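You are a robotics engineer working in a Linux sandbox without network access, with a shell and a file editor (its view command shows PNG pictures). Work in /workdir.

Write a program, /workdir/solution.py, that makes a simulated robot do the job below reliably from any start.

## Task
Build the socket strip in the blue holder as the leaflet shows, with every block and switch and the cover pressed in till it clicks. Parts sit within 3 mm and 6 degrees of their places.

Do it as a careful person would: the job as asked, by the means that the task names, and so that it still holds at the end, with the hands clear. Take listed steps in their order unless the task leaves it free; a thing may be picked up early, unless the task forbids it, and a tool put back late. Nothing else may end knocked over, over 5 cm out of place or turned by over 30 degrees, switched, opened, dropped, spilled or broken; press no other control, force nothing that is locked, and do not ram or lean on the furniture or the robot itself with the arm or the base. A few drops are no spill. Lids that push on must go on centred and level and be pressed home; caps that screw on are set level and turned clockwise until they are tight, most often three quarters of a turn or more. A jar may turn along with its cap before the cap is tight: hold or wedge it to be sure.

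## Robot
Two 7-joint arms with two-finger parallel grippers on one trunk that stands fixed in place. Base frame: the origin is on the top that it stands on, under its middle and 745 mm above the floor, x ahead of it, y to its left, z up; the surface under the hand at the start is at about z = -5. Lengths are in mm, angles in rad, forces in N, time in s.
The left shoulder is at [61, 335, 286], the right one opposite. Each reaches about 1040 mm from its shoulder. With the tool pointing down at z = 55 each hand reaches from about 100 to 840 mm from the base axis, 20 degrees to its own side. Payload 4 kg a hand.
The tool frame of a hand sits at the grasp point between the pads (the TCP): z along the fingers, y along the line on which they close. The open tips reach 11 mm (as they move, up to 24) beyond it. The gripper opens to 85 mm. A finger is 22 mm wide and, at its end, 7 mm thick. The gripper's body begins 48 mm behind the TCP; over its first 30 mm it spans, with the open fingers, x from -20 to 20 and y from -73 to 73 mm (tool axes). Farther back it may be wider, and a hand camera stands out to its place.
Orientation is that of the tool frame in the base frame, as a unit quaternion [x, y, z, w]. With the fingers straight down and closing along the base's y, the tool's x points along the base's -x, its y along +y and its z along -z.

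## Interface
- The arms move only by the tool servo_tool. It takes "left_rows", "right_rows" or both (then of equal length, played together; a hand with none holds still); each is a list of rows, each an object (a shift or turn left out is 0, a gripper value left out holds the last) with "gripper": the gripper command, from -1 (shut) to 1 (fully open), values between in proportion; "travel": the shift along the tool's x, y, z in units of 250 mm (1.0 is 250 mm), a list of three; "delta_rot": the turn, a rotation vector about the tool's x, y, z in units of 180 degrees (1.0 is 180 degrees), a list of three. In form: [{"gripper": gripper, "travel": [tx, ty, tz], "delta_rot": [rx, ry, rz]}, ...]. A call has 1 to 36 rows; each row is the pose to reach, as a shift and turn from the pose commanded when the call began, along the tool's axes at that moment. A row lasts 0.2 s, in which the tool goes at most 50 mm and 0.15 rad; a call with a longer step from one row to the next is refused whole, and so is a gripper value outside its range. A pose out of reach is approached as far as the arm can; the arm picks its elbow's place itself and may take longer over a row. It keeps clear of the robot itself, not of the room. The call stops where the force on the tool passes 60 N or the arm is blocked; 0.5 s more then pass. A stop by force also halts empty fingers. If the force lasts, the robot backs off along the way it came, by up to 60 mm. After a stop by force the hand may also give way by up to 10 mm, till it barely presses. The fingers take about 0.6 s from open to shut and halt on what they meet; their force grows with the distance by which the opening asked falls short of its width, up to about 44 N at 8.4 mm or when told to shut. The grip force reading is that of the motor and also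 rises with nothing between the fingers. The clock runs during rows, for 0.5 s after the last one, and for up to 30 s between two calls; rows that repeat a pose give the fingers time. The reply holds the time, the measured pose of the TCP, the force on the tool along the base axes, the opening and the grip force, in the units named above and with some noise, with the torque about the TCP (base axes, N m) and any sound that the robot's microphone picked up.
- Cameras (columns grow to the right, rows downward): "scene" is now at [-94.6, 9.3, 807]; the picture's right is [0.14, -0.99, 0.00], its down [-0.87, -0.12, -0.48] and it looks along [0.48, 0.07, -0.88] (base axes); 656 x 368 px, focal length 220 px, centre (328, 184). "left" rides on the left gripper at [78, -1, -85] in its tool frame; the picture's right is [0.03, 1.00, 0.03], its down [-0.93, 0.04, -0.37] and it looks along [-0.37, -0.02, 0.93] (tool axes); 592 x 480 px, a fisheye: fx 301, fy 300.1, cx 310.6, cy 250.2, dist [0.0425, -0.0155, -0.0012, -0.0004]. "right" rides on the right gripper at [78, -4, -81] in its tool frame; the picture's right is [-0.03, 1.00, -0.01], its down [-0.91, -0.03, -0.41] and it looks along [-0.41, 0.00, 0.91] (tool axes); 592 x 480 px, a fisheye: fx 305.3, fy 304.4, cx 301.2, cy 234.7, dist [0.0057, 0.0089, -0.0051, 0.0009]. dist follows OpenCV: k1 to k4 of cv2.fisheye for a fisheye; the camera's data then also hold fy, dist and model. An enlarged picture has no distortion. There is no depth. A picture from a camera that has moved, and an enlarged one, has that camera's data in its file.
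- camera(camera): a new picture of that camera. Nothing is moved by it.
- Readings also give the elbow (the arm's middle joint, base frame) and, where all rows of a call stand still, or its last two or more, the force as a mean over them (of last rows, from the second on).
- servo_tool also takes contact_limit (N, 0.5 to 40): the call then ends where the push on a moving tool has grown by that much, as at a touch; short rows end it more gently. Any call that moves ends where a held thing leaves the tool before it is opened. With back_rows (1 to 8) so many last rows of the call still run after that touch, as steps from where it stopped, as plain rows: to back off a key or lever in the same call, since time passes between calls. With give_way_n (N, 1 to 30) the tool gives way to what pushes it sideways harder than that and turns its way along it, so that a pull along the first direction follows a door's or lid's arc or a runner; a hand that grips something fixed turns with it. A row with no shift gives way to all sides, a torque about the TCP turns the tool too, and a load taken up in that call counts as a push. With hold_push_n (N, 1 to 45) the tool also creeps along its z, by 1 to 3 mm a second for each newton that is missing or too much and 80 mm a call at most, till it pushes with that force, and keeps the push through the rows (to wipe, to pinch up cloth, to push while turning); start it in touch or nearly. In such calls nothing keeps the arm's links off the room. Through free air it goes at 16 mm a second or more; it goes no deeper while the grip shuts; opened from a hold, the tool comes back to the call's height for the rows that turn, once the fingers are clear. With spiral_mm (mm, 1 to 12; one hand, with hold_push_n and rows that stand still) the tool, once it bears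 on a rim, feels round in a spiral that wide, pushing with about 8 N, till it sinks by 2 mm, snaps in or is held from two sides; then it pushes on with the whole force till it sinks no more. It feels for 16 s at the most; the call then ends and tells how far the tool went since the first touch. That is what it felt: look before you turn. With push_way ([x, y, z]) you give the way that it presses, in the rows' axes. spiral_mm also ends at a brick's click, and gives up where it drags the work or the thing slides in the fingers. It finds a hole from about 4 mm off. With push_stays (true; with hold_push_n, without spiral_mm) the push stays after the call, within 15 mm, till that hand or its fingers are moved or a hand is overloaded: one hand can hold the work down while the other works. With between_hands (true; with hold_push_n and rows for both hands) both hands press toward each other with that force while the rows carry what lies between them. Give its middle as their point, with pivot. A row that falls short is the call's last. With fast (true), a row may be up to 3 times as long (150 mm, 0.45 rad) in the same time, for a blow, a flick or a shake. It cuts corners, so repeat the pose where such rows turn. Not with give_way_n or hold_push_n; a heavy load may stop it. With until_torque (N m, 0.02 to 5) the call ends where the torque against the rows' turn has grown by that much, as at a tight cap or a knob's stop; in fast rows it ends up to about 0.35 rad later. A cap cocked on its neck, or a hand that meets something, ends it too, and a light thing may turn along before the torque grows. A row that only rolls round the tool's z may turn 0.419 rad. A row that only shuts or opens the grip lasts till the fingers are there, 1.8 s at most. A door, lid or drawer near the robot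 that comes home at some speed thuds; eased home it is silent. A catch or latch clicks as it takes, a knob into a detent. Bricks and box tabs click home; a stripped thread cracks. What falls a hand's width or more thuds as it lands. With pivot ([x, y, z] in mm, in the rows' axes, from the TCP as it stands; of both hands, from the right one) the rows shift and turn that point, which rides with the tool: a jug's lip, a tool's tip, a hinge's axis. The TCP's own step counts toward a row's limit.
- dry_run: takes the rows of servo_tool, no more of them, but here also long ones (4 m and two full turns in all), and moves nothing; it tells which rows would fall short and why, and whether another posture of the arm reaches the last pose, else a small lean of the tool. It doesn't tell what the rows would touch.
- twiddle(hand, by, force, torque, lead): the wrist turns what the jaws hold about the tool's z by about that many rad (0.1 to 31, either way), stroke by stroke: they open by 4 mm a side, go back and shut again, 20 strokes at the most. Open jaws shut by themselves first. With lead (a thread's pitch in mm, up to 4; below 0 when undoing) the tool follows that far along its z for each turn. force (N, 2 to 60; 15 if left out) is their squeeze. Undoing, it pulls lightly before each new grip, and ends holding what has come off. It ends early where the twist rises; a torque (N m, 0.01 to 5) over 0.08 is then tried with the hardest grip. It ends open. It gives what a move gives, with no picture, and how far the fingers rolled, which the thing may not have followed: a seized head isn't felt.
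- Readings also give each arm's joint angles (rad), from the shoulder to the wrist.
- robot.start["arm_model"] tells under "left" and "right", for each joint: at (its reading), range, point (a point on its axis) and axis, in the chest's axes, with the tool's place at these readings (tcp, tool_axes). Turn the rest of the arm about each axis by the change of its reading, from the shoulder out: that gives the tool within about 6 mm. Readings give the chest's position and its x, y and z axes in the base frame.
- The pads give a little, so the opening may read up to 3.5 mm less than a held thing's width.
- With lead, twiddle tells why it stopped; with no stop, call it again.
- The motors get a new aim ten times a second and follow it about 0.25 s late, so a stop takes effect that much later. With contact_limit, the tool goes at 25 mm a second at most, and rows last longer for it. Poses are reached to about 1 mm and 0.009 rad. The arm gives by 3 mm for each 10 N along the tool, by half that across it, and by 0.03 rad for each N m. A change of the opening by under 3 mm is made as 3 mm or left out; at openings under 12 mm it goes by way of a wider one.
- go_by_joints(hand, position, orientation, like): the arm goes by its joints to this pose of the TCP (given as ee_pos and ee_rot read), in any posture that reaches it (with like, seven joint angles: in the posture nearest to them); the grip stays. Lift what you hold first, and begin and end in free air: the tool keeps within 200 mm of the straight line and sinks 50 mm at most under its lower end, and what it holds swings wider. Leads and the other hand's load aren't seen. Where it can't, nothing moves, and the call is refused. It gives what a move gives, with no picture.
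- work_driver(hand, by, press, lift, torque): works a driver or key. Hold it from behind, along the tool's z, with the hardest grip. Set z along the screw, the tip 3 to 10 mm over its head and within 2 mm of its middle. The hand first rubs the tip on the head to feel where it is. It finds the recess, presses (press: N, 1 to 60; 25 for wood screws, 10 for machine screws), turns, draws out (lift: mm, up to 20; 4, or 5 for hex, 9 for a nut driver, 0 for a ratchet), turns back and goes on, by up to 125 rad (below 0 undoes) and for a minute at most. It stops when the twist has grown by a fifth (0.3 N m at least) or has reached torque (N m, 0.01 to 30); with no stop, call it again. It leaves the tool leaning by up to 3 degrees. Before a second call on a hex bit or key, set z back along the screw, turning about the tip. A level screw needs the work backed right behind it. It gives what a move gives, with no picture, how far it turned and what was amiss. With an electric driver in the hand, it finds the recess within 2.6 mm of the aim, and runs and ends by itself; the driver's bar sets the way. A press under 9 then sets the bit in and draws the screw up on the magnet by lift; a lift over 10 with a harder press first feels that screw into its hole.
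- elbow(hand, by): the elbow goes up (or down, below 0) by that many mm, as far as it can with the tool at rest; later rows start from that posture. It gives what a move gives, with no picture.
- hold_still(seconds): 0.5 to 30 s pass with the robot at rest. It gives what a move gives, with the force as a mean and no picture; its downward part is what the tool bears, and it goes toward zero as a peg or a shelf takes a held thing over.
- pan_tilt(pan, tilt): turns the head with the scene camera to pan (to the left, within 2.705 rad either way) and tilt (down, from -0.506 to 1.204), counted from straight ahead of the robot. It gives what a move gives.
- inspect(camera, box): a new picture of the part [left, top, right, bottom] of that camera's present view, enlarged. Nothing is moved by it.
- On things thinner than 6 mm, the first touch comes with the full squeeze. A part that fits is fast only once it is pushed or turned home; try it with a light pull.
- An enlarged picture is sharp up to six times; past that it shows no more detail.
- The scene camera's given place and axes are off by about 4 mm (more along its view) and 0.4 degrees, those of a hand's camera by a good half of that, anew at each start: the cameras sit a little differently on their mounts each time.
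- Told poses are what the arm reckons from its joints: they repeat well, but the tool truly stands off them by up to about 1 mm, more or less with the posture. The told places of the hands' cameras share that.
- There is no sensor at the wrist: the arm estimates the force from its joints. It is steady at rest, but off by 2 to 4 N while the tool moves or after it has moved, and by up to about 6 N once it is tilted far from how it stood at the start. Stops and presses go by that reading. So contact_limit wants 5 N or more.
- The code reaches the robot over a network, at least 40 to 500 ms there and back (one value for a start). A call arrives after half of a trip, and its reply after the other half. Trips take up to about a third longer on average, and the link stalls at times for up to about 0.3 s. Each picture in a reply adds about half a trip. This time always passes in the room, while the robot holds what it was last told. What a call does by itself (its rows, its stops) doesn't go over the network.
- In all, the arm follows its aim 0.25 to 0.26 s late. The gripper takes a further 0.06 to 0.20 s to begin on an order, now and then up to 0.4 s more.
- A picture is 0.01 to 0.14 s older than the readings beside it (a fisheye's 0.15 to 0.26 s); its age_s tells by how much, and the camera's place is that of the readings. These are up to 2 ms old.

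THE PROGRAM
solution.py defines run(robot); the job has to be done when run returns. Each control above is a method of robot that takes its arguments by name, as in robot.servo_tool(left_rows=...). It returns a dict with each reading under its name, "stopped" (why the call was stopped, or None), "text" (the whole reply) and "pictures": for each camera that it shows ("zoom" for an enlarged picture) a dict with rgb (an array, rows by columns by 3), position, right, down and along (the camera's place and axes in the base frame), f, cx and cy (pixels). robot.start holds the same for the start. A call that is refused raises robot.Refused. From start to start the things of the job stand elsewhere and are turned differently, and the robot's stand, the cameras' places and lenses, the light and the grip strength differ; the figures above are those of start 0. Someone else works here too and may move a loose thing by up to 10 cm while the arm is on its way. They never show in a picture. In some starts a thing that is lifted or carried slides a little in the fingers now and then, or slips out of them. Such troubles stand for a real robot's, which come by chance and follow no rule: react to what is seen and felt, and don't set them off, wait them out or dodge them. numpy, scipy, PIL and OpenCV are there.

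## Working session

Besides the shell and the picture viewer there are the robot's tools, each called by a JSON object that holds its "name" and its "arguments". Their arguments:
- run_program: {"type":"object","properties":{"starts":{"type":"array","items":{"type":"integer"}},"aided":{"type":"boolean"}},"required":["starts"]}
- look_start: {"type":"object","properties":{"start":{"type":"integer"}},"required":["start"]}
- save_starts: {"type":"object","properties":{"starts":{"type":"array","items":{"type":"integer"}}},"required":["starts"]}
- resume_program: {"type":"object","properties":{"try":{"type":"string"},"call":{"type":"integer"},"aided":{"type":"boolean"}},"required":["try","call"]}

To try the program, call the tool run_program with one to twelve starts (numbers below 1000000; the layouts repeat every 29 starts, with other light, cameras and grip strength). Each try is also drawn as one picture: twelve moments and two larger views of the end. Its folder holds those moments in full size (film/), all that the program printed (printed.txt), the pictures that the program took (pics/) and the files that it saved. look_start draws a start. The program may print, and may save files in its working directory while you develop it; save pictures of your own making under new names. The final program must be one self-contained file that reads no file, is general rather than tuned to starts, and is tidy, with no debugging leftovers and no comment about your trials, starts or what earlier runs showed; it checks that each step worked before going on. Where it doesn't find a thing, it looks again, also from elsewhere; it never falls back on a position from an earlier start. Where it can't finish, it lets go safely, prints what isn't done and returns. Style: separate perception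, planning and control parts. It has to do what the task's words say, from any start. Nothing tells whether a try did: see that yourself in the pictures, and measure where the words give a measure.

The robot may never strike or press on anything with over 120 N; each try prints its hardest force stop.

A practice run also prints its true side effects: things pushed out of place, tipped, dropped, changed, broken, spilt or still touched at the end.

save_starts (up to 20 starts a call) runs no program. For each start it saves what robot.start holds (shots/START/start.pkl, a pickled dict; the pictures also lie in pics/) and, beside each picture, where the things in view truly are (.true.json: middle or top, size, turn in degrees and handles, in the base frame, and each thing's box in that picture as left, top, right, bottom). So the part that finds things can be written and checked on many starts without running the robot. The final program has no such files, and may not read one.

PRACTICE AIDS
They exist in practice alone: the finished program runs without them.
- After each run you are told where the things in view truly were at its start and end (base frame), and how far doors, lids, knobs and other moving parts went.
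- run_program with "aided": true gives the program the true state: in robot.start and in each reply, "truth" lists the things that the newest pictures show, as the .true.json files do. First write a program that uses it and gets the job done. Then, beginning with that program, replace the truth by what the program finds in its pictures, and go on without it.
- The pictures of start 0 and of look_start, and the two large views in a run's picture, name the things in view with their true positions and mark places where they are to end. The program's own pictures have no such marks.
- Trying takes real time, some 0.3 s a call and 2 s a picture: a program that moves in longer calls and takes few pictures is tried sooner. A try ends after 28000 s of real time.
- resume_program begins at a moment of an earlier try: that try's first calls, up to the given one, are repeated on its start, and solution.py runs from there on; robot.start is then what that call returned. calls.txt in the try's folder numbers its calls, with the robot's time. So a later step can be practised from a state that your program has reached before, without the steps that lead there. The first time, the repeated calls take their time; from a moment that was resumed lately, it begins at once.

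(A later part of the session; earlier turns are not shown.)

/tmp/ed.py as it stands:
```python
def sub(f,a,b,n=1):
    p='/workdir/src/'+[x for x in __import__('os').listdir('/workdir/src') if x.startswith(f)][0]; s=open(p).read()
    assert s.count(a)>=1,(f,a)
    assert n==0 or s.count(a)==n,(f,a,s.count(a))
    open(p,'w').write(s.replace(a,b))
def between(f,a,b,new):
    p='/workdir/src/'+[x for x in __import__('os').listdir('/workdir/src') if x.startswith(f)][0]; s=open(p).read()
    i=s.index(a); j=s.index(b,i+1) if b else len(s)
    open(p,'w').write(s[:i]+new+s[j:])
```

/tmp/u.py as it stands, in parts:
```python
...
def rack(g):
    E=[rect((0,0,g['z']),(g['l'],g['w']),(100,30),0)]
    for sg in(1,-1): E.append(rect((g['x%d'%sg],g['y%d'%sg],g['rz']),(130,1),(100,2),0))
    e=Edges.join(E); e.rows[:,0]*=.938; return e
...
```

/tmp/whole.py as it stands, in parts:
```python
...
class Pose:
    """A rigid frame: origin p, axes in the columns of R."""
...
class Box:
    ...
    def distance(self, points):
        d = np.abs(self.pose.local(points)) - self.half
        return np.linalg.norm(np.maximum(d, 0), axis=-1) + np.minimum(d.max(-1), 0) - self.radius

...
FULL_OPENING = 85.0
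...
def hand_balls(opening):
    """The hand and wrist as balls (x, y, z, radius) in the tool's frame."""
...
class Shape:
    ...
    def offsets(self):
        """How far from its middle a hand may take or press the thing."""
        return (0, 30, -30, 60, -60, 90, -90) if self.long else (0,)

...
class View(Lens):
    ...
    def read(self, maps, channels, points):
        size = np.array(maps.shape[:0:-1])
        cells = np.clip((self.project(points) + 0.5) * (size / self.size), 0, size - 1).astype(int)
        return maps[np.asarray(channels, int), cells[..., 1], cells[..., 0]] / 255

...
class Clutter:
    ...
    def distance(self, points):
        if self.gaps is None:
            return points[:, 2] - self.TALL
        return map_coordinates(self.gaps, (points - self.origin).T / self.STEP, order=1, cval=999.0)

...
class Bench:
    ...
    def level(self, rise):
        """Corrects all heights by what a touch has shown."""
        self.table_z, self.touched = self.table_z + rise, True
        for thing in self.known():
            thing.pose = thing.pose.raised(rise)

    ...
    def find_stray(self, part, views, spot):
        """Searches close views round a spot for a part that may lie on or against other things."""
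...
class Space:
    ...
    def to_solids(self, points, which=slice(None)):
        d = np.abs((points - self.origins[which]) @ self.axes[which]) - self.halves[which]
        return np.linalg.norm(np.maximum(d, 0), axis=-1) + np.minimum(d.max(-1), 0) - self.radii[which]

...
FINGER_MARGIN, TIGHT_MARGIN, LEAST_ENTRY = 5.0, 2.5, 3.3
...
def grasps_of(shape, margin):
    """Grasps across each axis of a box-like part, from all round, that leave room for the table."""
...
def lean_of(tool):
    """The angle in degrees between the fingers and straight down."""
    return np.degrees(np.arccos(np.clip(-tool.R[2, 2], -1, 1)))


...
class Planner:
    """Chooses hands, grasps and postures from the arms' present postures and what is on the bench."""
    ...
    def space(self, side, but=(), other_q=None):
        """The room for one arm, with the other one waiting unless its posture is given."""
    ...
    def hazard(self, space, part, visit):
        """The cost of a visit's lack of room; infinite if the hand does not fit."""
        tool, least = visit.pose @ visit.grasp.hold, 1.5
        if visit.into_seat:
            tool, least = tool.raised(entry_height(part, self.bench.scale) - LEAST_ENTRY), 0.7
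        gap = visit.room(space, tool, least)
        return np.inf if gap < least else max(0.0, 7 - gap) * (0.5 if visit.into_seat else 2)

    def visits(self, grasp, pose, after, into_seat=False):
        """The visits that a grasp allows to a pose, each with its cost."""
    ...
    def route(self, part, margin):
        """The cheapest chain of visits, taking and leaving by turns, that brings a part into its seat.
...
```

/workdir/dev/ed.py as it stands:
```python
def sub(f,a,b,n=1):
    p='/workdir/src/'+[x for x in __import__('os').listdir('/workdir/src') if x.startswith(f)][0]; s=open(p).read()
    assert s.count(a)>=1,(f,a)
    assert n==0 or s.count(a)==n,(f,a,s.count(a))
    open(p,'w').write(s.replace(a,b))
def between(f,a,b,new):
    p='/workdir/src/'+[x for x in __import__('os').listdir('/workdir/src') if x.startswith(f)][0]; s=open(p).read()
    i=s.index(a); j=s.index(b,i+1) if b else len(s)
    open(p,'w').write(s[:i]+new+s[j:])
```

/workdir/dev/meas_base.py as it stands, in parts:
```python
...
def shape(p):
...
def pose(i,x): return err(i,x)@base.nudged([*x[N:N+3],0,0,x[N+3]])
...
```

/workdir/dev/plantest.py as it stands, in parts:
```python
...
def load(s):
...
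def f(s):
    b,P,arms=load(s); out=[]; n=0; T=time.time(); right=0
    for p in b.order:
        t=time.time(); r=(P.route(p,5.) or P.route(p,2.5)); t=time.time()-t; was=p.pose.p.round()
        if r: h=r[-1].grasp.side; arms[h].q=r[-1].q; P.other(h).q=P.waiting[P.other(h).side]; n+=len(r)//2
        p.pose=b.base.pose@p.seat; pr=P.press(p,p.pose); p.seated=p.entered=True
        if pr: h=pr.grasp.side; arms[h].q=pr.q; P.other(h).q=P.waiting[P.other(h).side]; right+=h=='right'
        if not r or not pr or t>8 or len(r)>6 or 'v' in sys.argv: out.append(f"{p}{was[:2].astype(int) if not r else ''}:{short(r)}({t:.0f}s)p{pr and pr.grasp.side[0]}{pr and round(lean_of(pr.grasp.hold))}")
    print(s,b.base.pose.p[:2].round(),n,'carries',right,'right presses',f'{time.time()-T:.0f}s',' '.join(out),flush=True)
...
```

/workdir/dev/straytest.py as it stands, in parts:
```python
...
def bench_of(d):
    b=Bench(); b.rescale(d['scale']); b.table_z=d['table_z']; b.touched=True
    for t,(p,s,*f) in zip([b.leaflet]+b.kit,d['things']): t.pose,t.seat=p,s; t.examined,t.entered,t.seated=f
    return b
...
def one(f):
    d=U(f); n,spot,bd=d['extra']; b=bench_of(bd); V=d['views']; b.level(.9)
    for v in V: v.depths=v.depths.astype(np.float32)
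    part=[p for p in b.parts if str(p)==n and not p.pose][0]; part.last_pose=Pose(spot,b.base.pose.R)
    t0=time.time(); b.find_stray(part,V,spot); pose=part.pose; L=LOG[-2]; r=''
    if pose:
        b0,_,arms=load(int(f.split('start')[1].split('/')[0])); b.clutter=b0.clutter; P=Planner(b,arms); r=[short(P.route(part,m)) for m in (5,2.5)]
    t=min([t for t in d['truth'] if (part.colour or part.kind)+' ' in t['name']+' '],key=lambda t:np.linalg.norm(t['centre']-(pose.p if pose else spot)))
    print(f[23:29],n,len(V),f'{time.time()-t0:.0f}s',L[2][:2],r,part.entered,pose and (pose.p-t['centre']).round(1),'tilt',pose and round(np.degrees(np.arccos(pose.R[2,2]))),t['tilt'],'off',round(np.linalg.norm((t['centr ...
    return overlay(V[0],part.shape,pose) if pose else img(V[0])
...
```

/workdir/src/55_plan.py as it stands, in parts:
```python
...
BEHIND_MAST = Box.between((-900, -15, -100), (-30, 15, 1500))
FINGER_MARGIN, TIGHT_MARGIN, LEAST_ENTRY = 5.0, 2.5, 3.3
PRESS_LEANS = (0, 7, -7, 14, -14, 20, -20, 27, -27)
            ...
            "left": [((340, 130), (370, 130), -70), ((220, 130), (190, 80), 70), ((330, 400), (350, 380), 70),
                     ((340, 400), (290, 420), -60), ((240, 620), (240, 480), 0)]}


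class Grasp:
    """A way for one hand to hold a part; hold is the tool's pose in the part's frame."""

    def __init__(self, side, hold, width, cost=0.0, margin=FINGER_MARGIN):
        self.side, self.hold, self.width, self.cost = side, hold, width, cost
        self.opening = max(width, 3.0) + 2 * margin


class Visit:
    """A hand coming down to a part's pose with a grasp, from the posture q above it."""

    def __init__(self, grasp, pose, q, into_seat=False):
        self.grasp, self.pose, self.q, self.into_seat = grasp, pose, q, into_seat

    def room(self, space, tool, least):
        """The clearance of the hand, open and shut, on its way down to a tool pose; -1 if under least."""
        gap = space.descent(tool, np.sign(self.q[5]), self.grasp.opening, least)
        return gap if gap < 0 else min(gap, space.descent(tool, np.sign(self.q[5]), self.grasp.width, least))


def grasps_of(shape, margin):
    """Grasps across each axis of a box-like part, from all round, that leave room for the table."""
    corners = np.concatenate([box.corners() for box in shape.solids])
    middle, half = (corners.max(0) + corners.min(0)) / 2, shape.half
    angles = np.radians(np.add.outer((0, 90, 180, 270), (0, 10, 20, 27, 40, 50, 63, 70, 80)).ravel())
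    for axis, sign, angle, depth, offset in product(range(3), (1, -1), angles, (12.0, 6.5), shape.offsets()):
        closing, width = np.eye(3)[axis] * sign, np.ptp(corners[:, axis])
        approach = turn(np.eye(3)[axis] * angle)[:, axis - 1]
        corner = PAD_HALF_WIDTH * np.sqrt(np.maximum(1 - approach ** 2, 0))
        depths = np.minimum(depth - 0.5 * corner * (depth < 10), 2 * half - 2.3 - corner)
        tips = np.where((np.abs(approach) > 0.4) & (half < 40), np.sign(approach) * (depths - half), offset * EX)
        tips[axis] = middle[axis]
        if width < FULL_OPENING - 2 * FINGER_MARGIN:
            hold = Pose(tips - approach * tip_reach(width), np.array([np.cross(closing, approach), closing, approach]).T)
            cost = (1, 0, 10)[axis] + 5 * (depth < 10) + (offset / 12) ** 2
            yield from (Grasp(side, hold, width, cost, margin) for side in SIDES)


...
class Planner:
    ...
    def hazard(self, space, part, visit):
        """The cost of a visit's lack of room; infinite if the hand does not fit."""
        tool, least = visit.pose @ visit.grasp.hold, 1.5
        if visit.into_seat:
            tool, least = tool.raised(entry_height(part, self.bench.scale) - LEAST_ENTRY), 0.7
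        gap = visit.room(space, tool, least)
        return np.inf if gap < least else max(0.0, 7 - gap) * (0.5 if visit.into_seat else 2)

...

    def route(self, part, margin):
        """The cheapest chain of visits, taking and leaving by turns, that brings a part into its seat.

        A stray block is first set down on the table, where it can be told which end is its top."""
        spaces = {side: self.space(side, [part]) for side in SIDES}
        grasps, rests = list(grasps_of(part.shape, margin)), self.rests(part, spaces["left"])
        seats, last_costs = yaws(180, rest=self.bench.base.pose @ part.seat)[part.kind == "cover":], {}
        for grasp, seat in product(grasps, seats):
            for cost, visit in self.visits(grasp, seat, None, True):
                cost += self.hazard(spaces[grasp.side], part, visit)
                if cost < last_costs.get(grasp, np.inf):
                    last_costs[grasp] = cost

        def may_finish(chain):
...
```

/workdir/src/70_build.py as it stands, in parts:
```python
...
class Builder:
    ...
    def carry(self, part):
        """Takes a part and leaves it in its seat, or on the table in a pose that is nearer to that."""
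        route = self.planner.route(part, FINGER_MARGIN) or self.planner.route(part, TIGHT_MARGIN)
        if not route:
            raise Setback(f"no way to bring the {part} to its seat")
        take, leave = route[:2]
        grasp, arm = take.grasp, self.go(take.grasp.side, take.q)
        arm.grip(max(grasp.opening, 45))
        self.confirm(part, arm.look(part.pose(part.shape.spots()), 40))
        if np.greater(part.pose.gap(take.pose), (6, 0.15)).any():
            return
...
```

```bash
cd /workdir && cat > /tmp/e.py <<'E'
exec(open('/workdir/dev/ed.py').read())
sub('55','FINGER_MARGIN, TIGHT_MARGIN, LEAST_ENTRY = 5.0, 2.5, 3.3','''LEAST_ENTRY = 3.3''')
between('55','class Grasp:','class Visit','''# How far the middle of the fingertips goes past a part's face, by what share of a leaning pad's dip less, and the cost.
BITES = ((12.0, 0.0, 0), (6.5, 0.5, 5), (4.0, 0.8, 12))


class Grasp:
    """A way for one hand to hold a part; hold is the tool's pose in the part's frame.

    A tight grasp opens the fingers less and lets them brush past other things."""

    def __init__(self, side, hold, width, cost=0.0, tight=False):
        self.side, self.hold, self.width, self.cost = side, hold, width, cost
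        self.opening, self.least_gap = (width + 5, 0.05) if tight else (max(width + 10, 13), 1.5)


''')
sub('55','''(240, 480), 0)]}


# How''','''(240, 480), 0)]}

# How''')
sub('55','def grasps_of(shape, margin):','def grasps_of(shape, tight):')
sub('55','for axis, sign, angle, depth, offset in product(range(3), (1, -1), angles, (12.0, 6.5), shape.offsets()):','''bites = BITES if tight else BITES[:-1]
    for axis, sign, angle, (depth, share, cost), offset in product(range(3), (1, -1), angles, bites, shape.offsets()):''')
sub('55','depth - 0.5 * corner * (depth < 10)','depth - share * corner')
sub('55','if width < FULL_OPENING - 2 * FINGER_MARGIN:','if width < FULL_OPENING - 10:')
sub('55','cost = (1, 0, 10)[axis] + 5 * (depth < 10) + (offset / 12) ** 2','cost += (1, 0, 10)[axis] + (offset / 12) ** 2')
sub('55','cost, margin) for side','cost, tight) for side')
sub('55','def route(self, part, margin):','def route(self, part, tight):')
sub('55','grasps_of(part.shape, margin)','grasps_of(part.shape, tight)')
sub('55','tool, least = visit.pose @ visit.grasp.hold, 1.5','tool, least = visit.pose @ visit.grasp.hold, visit.grasp.least_gap')
sub('55','- LEAST_ENTRY), 0.7','- LEAST_ENTRY), least / 2')
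sub('70','self.planner.route(part, FINGER_MARGIN) or self.planner.route(part, TIGHT_MARGIN)','self.planner.route(part, tight=False) or self.planner.route(part, tight=True)')
E
python /tmp/e.py; sed -i 's/(P.route(p,5.) or P.route(p,2.5))/(P.route(p,False) or P.route(p,True))/' dev/plantest.py dev/waytest.py; sed -i 's/for m in (5,2.5)/for m in (0,1)/' dev/straytest.py;  timeout 400 python dev/straytest.py 345678 2>&1 | tail -30 | sort | grep NONE; timeout 100 python dev/plantest.py 19
```

```text
3/k004 rail 4 18s [0.91, 0.83] ['NONE', 'NONE'] False [-0.4 -0.6  1.1] tilt 19 32 off 5
3/k006 rail 4 18s [0.87, 0.87] ['NONE', 'NONE'] False [ 0.3 -0.8 -0.7] tilt 13 32 off 24
3/k008 cover 4 14s [0.59, 0.56] ['NONE', 'NONE'] False [-167.9   -9.6   26.7] tilt 46 0 off 72
4/k004 rail 4 18s [0.66, 0.66] ['NONE', 'NONE'] False [-0.5 -0.2  1. ] tilt 4 6 off 1
5/k045 yellow switch 4 13s [0.91, 0.91] ['NONE', 'L39>50L0>0'] False [-1.8  0.3  0.1] tilt 89 90 off 35
5/k053 cover 4 23s [0.86, 0.86] ['NONE', 'NONE'] False [0.3 0.  0.4] tilt 33 33 off 13
6/k036 lamp 3 7s [0.8, 0.8] ['NONE', 'R24>63R20>20'] False [-0.7 -0.1  0.6] tilt 87 90 off 26
6/k038 blue switch 3 16s [0.98, 0.97] ['NONE', 'R28>27R40>50R0>0'] False [1.5 1.2 1.9] tilt 90 90 off 63
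7/k004 rail 4 20s [0.91, 0.91] ['NONE', 'NONE'] False [ 1.  -0.1  0.5] tilt 50 121 off 18
7/k006 rail 4 20s [0.85, 0.83] ['NONE', 'NONE'] False [-0.9 -0.6  4.4] tilt 92 121 off 16
8/k004 rail 4 15s [0.74, 0.73] ['NONE', 'R16>0'] False [ 2.7 -0.9 -0.7] tilt 16 0 off 1
8/k006 rail 4 14s [0.91, 0.91] ['NONE', 'NONE'] False [ 0.7 -0.5 -0.6] tilt 59 120 off 17
19 [247. 170.] 27 carries 0 right presses 34s 
```

```bash
cd /workdir && cat > /tmp/a.py <<'E'
exec(open('/workdir/dev/straytest.py').read().split("def one")[0])
d=K('027_start4',4); n,spot,bd=d['extra']; b=bench_of(bd); b.level(.9); part=b.rails[0]; part.last_pose=Pose(spot,b.base.pose.R); b.find_stray(part,d['views'],spot)
b0,_,arms=load(4); b.clutter=b0.clutter; P=Planner(b,arms); sp=P.space('left',[part]); print(part.pose.p,b.rack.pose.p,b.table_z)
for g in grasps_of(part.shape,True):
    if g.side=='left' and 12<=g.cost<13:
        for c,v in P.visits(g,part.pose,None):
            t=part.pose@g.hold
            if lean_of(t)<22:
                h=hand_balls(7); pts=t(h[:,:3]); D=sp.to_solids(pts)-h[:,3]; i,j=np.unravel_index(D.argmin(),D.shape)
                print(round(lean_of(t)),P.hazard(sp,part,v),D.min().round(1),sp.origins[i],h[j],(sp.clutter.distance(pts)-h[:,3]).min().round(1))
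E
python /tmp/a.py
```

```text
[296.45 272.83   5.99] [331.45 275.6    1.01] -5.1205508755263445
20 inf -0.8 [[314.3  274.42   8.55]] [ 8.   17.5  21.33  0.  ] 367.9
20 inf -0.8 [[314.3  274.42   8.55]] [ 8.   17.5  21.33  0.  ] 367.9
11 inf -0.8 [[314.3  274.42   8.55]] [ 8.   17.5  21.33  0.  ] 356.7
4 inf -0.8 [[314.3  274.42   8.55]] [-8.   17.5  21.33  0.  ] 340.6
11 inf -0.8 [[314.3  274.42   8.55]] [-8.   17.5  21.33  0.  ] 296.5
20 inf -0.8 [[314.3  274.42   8.55]] [-8.   17.5  21.33  0.  ] 254.1
20 inf -0.8 [[314.3  274.42   8.55]] [ -8.   -17.5   21.33   0.  ] 339.2
20 inf -0.8 [[314.3  274.42   8.55]] [ -8.   -17.5   21.33   0.  ] 339.2
11 inf -0.8 [[314.3  274.42   8.55]] [ -8.   -17.5   21.33   0.  ] 321.9
4 inf -0.8 [[314.3  274.42   8.55]] [  8.   -17.5   21.33   0.  ] 304.0
11 inf -0.8 [[314.3  274.42   8.55]] [  8.   -17.5   21.33   0.  ] 282.0
20 inf -0.8 [[314.3  274.42   8.55]] [  8.   -17.5   21.33   0.  ] 254.1
```

```bash
cd /workdir && python dev/build.py && wc -l solution.py src/*.py && ls && ls dev && cat dev/exp_drop.py && cat dev/prelude.py && cat dev/build.py
```

```text
2223 lines
  2223 solution.py
    13 src/00_head.py
   191 src/10_geometry.py
   118 src/15_robot.py
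   194 src/20_kit.py
   252 src/30_vision.py
   254 src/35_search.py
    48 src/38_clutter.py
   238 src/40_bench.py
   135 src/50_space.py
   261 src/55_plan.py
   150 src/60_arm.py
   336 src/70_build.py
  4413 total
data
dev
pics
runs
shots
solution.py
src
start0
tab.py
build.py
common.py
ctx.sh
drift.py
ed.py
exp_base.py
exp_drop.py
exp_press.py
exp_survey.py
holdsum.py
holdtest.py
lib0.py
maps.py
meas.py
meas_base.py
meas_fing.py
memtest.py
mkbench.py
mont.py
plantest.py
prelude.py
presses.py
rep.sh
show.py
stage1.py
stage2.py
straytest.py
way1.py
waytest.py
zbias.py

def run(robot):
    robot = Spy(robot); B = Builder(robot); b = B.bench
    rng = np.random.default_rng(int(abs(sum(robot.start['left_ee_pos']) * 10)))
    for arm in B.arms.values():
        with suppress(Setback):
            arm.move(arm.aim.raised(max(0.0, Clutter.TALL + 70 - arm.aim.p[2])))
    B.persist(B.survey, lambda: b.base.pose); B.persist(B.touch_base, lambda: b.touched); B.persist(B.read_leaflet, lambda: b.order)
    mode = rng.random()
    if mode < .3: built, dropped = [], b.order[:2]
    else:
        k = rng.permutation(13); built = b.order[:2] + [b.order[2 + i] for i in sorted(k[:rng.integers(2, 7)])]; dropped = [b.order[2 + i] for i in k[7:]]
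    for part in built:
        B.planner.shunned.clear(); B.persist(partial(B.advance, part), lambda: part.seated)
    for part in dropped + [b.cover]:
        try:
            B.planner.shunned.clear()
            take = B.planner.route(part)[0]; g = take.grasp; arm = B.go(g.side, take.q); arm.grip(max(g.opening, 45))
            B.confirm(part, arm.look(part.pose(part.shape.spots()), 40))
            B.pick(arm, part, take, part.pose @ g.hold); origin, part.pose = part.pose, None; B.rise(arm)
            seat = (b.base.pose @ part.seat).p
            for _ in range(30):
                u = rng.random()
                p = origin.p + (seat - origin.p) * rng.uniform(.1, 1) if part not in b.blocks else seat if u < .2 else b.base.pose([rng.uniform(-170, 170), rng.uniform(-45, 45), 0]) if u < .75 else b.rack.pose.p + [rng.uniform(-40, 100), rng.uniform(-140, 140), 0]
                o = B.planner.postures(g.side, arm.aim.moved((p - origin.p) * [1, 1, 0]))
                load = g.hold.local(part.shape.body.surface(12))
                if o and B.planner.space(g.side).clearance(o[0][1], g.opening, load) > 5: break
            B.go(g.side, o[0][1], load); arm.grip(g.width + 4); robot.hold_still(seconds=1.5)
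            spot = np.array([*p[:2], b.table_z + 20]); views = []
            for rest in yaws(90):
                with suppress(Setback):
                    views += B.look_from(spot, sights_round(rest((1, 1, 0)), (0, 25, -25), (60, 72), (280, 340)), 100)
            keep('drop', views, (str(part), spot, b))
        except Setback as e:
            log('SETBACK', e); B.raise_hands()
    B.withdraw()

import pickle, time, traceback, zlib
np.set_printoptions(precision=2, suppress=True, linewidth=200, legacy='1.25')
_T = [0.0, time.time(), 0, []]
def log(*a):
    with open('log.txt', 'a') as f:
        print(f'[{_T[0]:.0f} {time.time()-_T[1]:.0f} c{Spy.n}]', *[round(float(x), 2) if isinstance(x, (float, np.floating)) else x for x in a], file=f)
def _flat(o):
    if type(o).__name__ in ('View', 'Pose', 'Box', 'Edges', 'Shape', 'Thing'):
        d = {k: _flat(x) for k, x in o.__dict__.items() if k not in ('tones', 'bare', 'paints', 'slopes', 'softened')}
        if 'rgb' in d: d['rgb'] = d['rgb'].astype(np.uint8); d['depths'] = d['depths'].astype(np.float16)
        return dict(d, __c=type(o).__name__)
    if type(o).__name__ == 'Bench':
        return dict(scale=o.scale, table_z=o.table_z, things=[(_flat(t.pose), _flat(t.seat), t.examined, t.entered, t.seated) for t in [o.leaflet] + o.kit])
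    if isinstance(o, dict): return {k: _flat(x) for k, x in o.items()}
    if isinstance(o, (list, tuple)): return [_flat(x) for x in o]
    return o
def keep(name, views, extra):
    _T[2] += 1; log('keep', f'k{_T[2]:03d}{name}')
    pickle.dump(_flat(dict(views=views, extra=extra, truth=_T[3])), open(f'k{_T[2]:03d}{name}.pkl', 'wb'))
class Spy:
    n = 0
    def __init__(s, r): s.r = r; s.start = r.start; s.Refused = r.Refused
    def __getattr__(s, k):
        def f(**kw):
            try: r = getattr(s.r, k)(**kw)
            except s.r.Refused as e: log('REFUSED', k, e); raise
            Spy.n += 1; _T[0] = r.get('time', _T[0])
            if r.get('stopped') or r.get('heard'): log('EVENT', k, str(r.get('stopped'))[:150], r.get('heard'))
            if k == 'inspect' and r.get('truth'):
                _T[3] = r['truth']
            return r
        return f
import glob,sys,re
s=''.join(open(f).read() for f in sorted(glob.glob('/workdir/src/*.py')))
if 'final' in sys.argv: s=''.join(l for l in s.splitlines(True) if not l.rstrip().endswith('#dbg'))
else: s+=open('/workdir/dev/prelude.py').read()+''.join(open(a).read() for a in sys.argv[1:])
compile(s,'s','exec'); open('/workdir/solution.py','w').write(s); print(len(s.splitlines()),'lines')
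```

```bash
cd /workdir && cat src/70_build.py
```

```text
# ======================================================================
# Control: the job
# ======================================================================

SURVEY_BOX = (130, 30, 470, 330)
MOST_SETBACKS, MOST_STEPS = 8, 30


class Builder:
    """Builds the strip part by part, and looks before and after each move."""

    def __init__(self, robot):
        self.bench = Bench()
        self.arms = {side: Arm(robot, side) for side in SIDES}
        self.planner = Planner(self.bench, self.arms)
        self.surveys, self.views = 0, []

    def build(self):
        for arm in self.arms.values():
            with suppress(Setback):
                arm.move(arm.aim.raised(max(0.0, Clutter.TALL + 70 - arm.aim.p[2])))
        self.persist(self.survey, lambda: self.bench.base.pose)
        self.persist(self.touch_base, lambda: self.bench.touched)
        self.persist(self.read_leaflet, lambda: self.bench.order)
        for part in self.bench.order:
            self.planner.shunned.clear()
            self.persist(partial(self.advance, part), lambda: part.seated)

    def persist(self, step, done):
        """Repeats a step till its goal is met, and gives up after too many setbacks."""
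        setbacks = 0
        for _ in range(MOST_STEPS):
            try:
                step()
            except Setback as setback:
                log('SETBACK', setback)  #dbg
                setbacks += 1
                if setbacks == MOST_SETBACKS:
                    raise setback
                self.raise_hands()
                self.bench.in_doubt = True
            if done():
                return
        raise Setback("no headway")

    def advance(self, part):
        """Does the next thing that a part needs on its way into the strip."""
        log('--', part)  #dbg
        if part.entered:
            self.press(part)
        elif self.bench.in_doubt or not part.pose:
            self.survey()
            self.search(part)
        elif part.hides_its_top():
            self.examine(part)
        else:
            self.carry(part)

    def withdraw(self):
        self.raise_hands()
        for side in SIDES * 2:
            with suppress(Setback):
                self.park(self.arms[side])

    # Getting about

    def raise_hands(self):
        for arm in self.arms.values():
            with suppress(Setback):
                self.rise(arm)

    def rise(self, arm):
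        above = lifted(arm.aim, self.bench.table_z)
        if above.gap(arm.aim)[0] > 1:
            arm.move(above)

    def steer(self, arm, q, load=None):
        way = self.planner.space(arm.side, other_q=self.planner.other(arm.side).q).way(arm.q, q, arm.opening, load)
        try:
            if way is None:
                raise Setback(f"no free way for the {arm.side} arm")
            for stop in way:
                arm.travel(stop)
        except Setback:
            self.planner.shun(arm.side, q)
            raise

    def park(self, arm):
        if not self.planner.is_waiting(arm):
            self.steer(arm, self.planner.waiting[arm.side])

    def go(self, side, q, load=None):
        """Brings an arm into a posture once the other has made room, and returns it."""
        try:
            self.park(self.planner.other(side))
        except Setback:
            self.park(self.arms[side])
            self.park(self.planner.other(side))
        self.steer(self.arms[side], q, load)
        return self.arms[side]

    # Looking

    def survey(self):
        """Looks over the whole table, each time from other places, and finds what is on it."""
        self.views, shift = [], turn(EZ * 2.4 * self.surveys)[:2, 0] * (60 if self.surveys else 0)
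        self.surveys += 1
        for side, stations in STATIONS.items():
            for q in (self.planner.station(side, eye + shift, target, yaw) for eye, target, yaw in stations):
                with suppress(Setback):
                    if q is not None:
                        arm, other = self.go(side, q), self.planner.other(side)
                        if not arm.calibrated:
                            arm.calibrate()
                        self.views.append(arm.picture(SURVEY_BOX).block(other.chain.solids(other.q)))
        keep('survey', self.views, self.bench)  #dbg
        self.take_stock()

    def take_stock(self):
        if not self.bench.take_stock(self.views):
            raise Setback("the holder, the rack or the leaflet is not in sight")
        for view in self.views:
            self.arms[view.side].mount = view.tool.inverse() @ view.camera
        log('bench', round(self.bench.scale * 100, 2), self.bench.table_z, [(str(t), t.pose and t.pose.p.round(1).tolist()) for t in self.bench.kit])  #dbg

    def touch_base(self):
        """Feels the true height of the base, and corrects the survey by it."""
        base = self.bench.base
        self.bench.level(self.bear_on(base, base.pose, 12, LIGHT_PRESS)[0] + PAD_GIVE)
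        self.take_stock()

    def look_from(self, point, sights, radius):
        """Views of a point from one of some offsets."""
        outlook = self.planner.outlook(point, sights)
        if not outlook:
            return []
        arm = self.go(*outlook)
        self.planner.shun(*outlook)
        arm.grip(FULL_OPENING)
        return arm.look([point], radius)

    def search(self, part):
        """Follows the leads to a lost part with close looks, and also notes what it has knocked aside."""
        while not part.pose:
            if not part.leads:
                raise Setback(f"the {part} is nowhere to be seen")
            spot, views = np.array([*part.leads.pop(0), self.bench.table_z + 20]), []
            for way in yaws(90):
                with suppress(Setback):
                    views += self.look_from(spot, sights_round(way(EX + EY), (0, 25, -25), (60, 72), (280, 340)), SEARCH_RADIUS)
            keep('drop', views, (str(part), spot, self.bench))  #dbg
            near = [other for other in self.bench.parts if np.linalg.norm(other.last_pose.p - spot) < SEARCH_RADIUS]
            for thing in dict.fromkeys([part, *near]):
                if len(views) > 1 and not thing.pose:
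                    self.bench.find_stray(thing, views, spot)
            if part.pose:
                self.bench.map_clutter(self.views)

    def read_leaflet(self):
        leaflet = self.bench.leaflet.pose
        sights = sights_round(leaflet.R[:, 2], (0, 25, -25), (45, 30), (300, 380))
        for view in self.look_from(leaflet(np.mean(LEAFLET_SWITCH_SPOTS, 0)), sights, 75):
            keep('leaflet', [view], leaflet)  #dbg
            colours = read_leaflet(view, leaflet)
            if colours:
                return self.bench.assign_seats(colours)
        raise Setback("the leaflet cannot be read")

    def examine(self, part):
        """Looks at the ends of a lying block till it has seen the top."""
        views = []
        for end in (part.pose.R[:, 2], -part.pose.R[:, 2]):
            if not part.examined:
                views += self.look_from(part.pose.p, sights_round(end, (25, -25, 45, -45), (45, 35), (230, 300)), 40)
                if views:
                    self.confirm(part, views)
        part.examined = True

    def confirm(self, part, views):
        if not self.bench.confirm(part, views):
            raise Setback(f"the {part} is not where it was")

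    def sight_base(self, arm, part, leave, hold):
        """Measures the base from above a seat, past the held part, and returns the seat's pose."""
        seat = self.bench.base.pose.inverse() @ leave.pose
        if part is self.bench.cover:
            arm.move(self.planner.aside(leave))
        views = arm.look(leave.pose(part.shape.spots()), 60)
        if not self.bench.confirm_base(views, [box.placed(arm.tool @ hold.inverse()) for box in part.shape.solids]):
            raise Setback("the base is not where it was")
        return self.bench.base.pose @ seat

    def check_hold(self, arm, part, grasp):
        """The tool's pose in the frame of the part as that now sits in the fingers."""
        pose = arm.tool @ grasp.hold.inverse()
        hold = arm.holds(grasp.width) and fit_hold(arm.look(pose(part.shape.spots()), 34), part.shape, grasp.hold)
        if not hold:
            raise Setback(f"the {part} has slipped")
        return hold

    # Handling

    def carry(self, part):
        """Takes a part and leaves it in its seat, or on the table in a pose that is nearer to that."""
        route = self.planner.route(part, tight=False) or self.planner.route(part, tight=True)
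        if not route:
            raise Setback(f"no way to bring the {part} to its seat")
        take, leave = route[:2]
        grasp, arm = take.grasp, self.go(take.grasp.side, take.q)
        arm.grip(max(grasp.opening, 45))
        self.confirm(part, arm.look(part.pose(part.shape.spots()), 40))
        if np.greater(part.pose.gap(take.pose), (6, 0.15)).any():
            return
        tool, load = part.pose @ grasp.hold, grasp.hold.local(part.shape.body.surface(12))
        self.pick(arm, part, take, tool)
        origin, part.pose = part.pose, None
        try:
            self.rise(arm)
            self.go(arm.side, leave.q, load)
            hold = self.check_hold(arm, part, grasp)
            (self.insert if leave.into_seat else self.set_down)(arm, part, leave, hold)
        except Setback:
            self.planner.shun(arm.side, leave.q)
            last_pose = arm.tool @ grasp.hold.inverse()
            if self.put_back(arm, take, tool, load):
                part.pose = origin
            else:
                part.lose(last_pose)
            raise
        part.pose, part.entered = arm.tool @ hold.inverse() if leave.into_seat else leave.pose, leave.into_seat
        part.stray = False
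        arm.grip(grasp.opening)
        self.rise(arm)

    def pick(self, arm, part, take, tool):
        arm.grip(take.grasp.opening)
        try:
            self.lower(arm, tool)
            arm.grip(0)
            log('grip', take.grasp.width, arm.opening)  #dbg
            if not arm.holds(take.grasp.width):
                raise Setback(f"the fingers missed the {part}")
        except Setback:
            self.planner.shun(arm.side, take.q)
            part.lose(part.pose)
            arm.grip(take.grasp.opening)
            raise

    def lower(self, arm, tool):
        arm.move(overhead(tool, self.bench.table_z), poised(tool))
        arm.feel(tool)
        arm.settle()

    def set_down(self, arm, part, leave, hold):
        tool = leave.pose @ hold
        height = self.planner.lowest(leave.grasp, tool, np.arange(0, 5, 0.5))
        if height is None:
            raise Setback(f"no room to set the {part} down")
        self.lower(arm, tool.raised(height + 3))
        arm.move(tool.raised(height - 0.5), pace=2.0)

    def insert(self, arm, part, leave, hold):
        """Lowers a part into its seat as far as the fingers have room."""
        tool = self.sight_base(arm, part, leave, hold) @ hold
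        rim = entry_height(part, self.bench.scale)
        height = self.planner.lowest(leave.grasp, tool, np.arange(rim - ENTRY_DEPTHS.get(part.kind, 7.0), rim - 2.4, 0.5))
        if height is None:
            raise Setback(f"no room to put the {part} in")
        self.lower(arm, tool.raised(rim + 3))
        arm.move(tool.raised(height), pace=2.0)
        log('insert', rim, height, arm.tool.p - tool.p)  #dbg
        inside = tool.p[2] + (height + 1.2 if part.shape.long else rim - 0.2 * (rim - height))
        if arm.tool.p[2] > inside:
            arm.grope()
            log('groped', arm.tool.p - tool.p)  #dbg
        if arm.tool.p[2] > inside:
            raise Setback(f"the {part} does not go in")

    def put_back(self, arm, take, tool, load):
        """Returns what is still in the fingers to where it was taken, else lets go low; tells whether it is back."""
        back = False
        arm.grip(0)
        with suppress(Setback):
            self.rise(arm)
            if not arm.is_empty():
                self.steer(arm, take.q, load)
                self.lower(arm, tool)
                back = True
        with suppress(Setback):
            if not arm.is_empty() and arm.tool.p[2] > tool.p[2] + CLOSING_IN:
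                arm.feel(arm.aim.raised(self.bench.table_z + 12 - arm.aim(FINGERTIPS)[2]))
        arm.grip(max(take.grasp.opening, arm.opening + 6))
        return back

    def bear_on(self, thing, pose, height, force):
        """Presses on a thing with the fingertips from a height above its pose.

        Tells how far above that pose the thing then stood, and whether it clicked."""
        plan = self.planner.press(thing, pose)
        if not plan:
            raise Setback(f"no way to press on the {thing}")
        arm, tool = self.go(plan.grasp.side, plan.q), pose @ plan.grasp.hold
        self.planner.shun(arm.side, plan.q)
        arm.grip(plan.grasp.width)
        self.lower(arm, tool.raised(height))
        proud = arm.push(force).p[2] - tool.p[2]
        log('proud', proud, 'from', tool.p)  #dbg
        self.rise(arm)
        return proud, arm.clicked

    def press(self, part):
        """Presses a part home, harder and harder till it clicks; a rail only has to lie on the floor of its slot."""
        seat, rim = self.bench.base.pose @ part.seat, entry_height(part, self.bench.scale)
        for tries_left in (2, 1, 0):
            force = FAIR_PRESS if part in self.bench.rails and tries_left == 2 else FIRM_PRESS
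            proud, clicked = self.bear_on(part, seat, rim + 1, force)
            if proud < -4:
                break
            if proud < 2 + clicked and (clicked or not tries_left or part is not self.bench.cover):
                part.pose, part.seated = seat, True
                return
        part.lose(seat)
        raise Setback(f"the {part} does not go home")


def run(robot):
    robot = Spy(robot)  #dbg
    builder = Builder(robot)
    robot.builder = builder  #dbg
    try:
        builder.build()
    except (Setback, robot.Refused) as trouble:
        print(f"Stopped: {trouble}.")
    builder.withdraw()
    missing = [str(part) for part in builder.bench.parts if not part.seated]
    print(f"Not done: {', '.join(missing)}." if missing else "The socket strip is built.")
```

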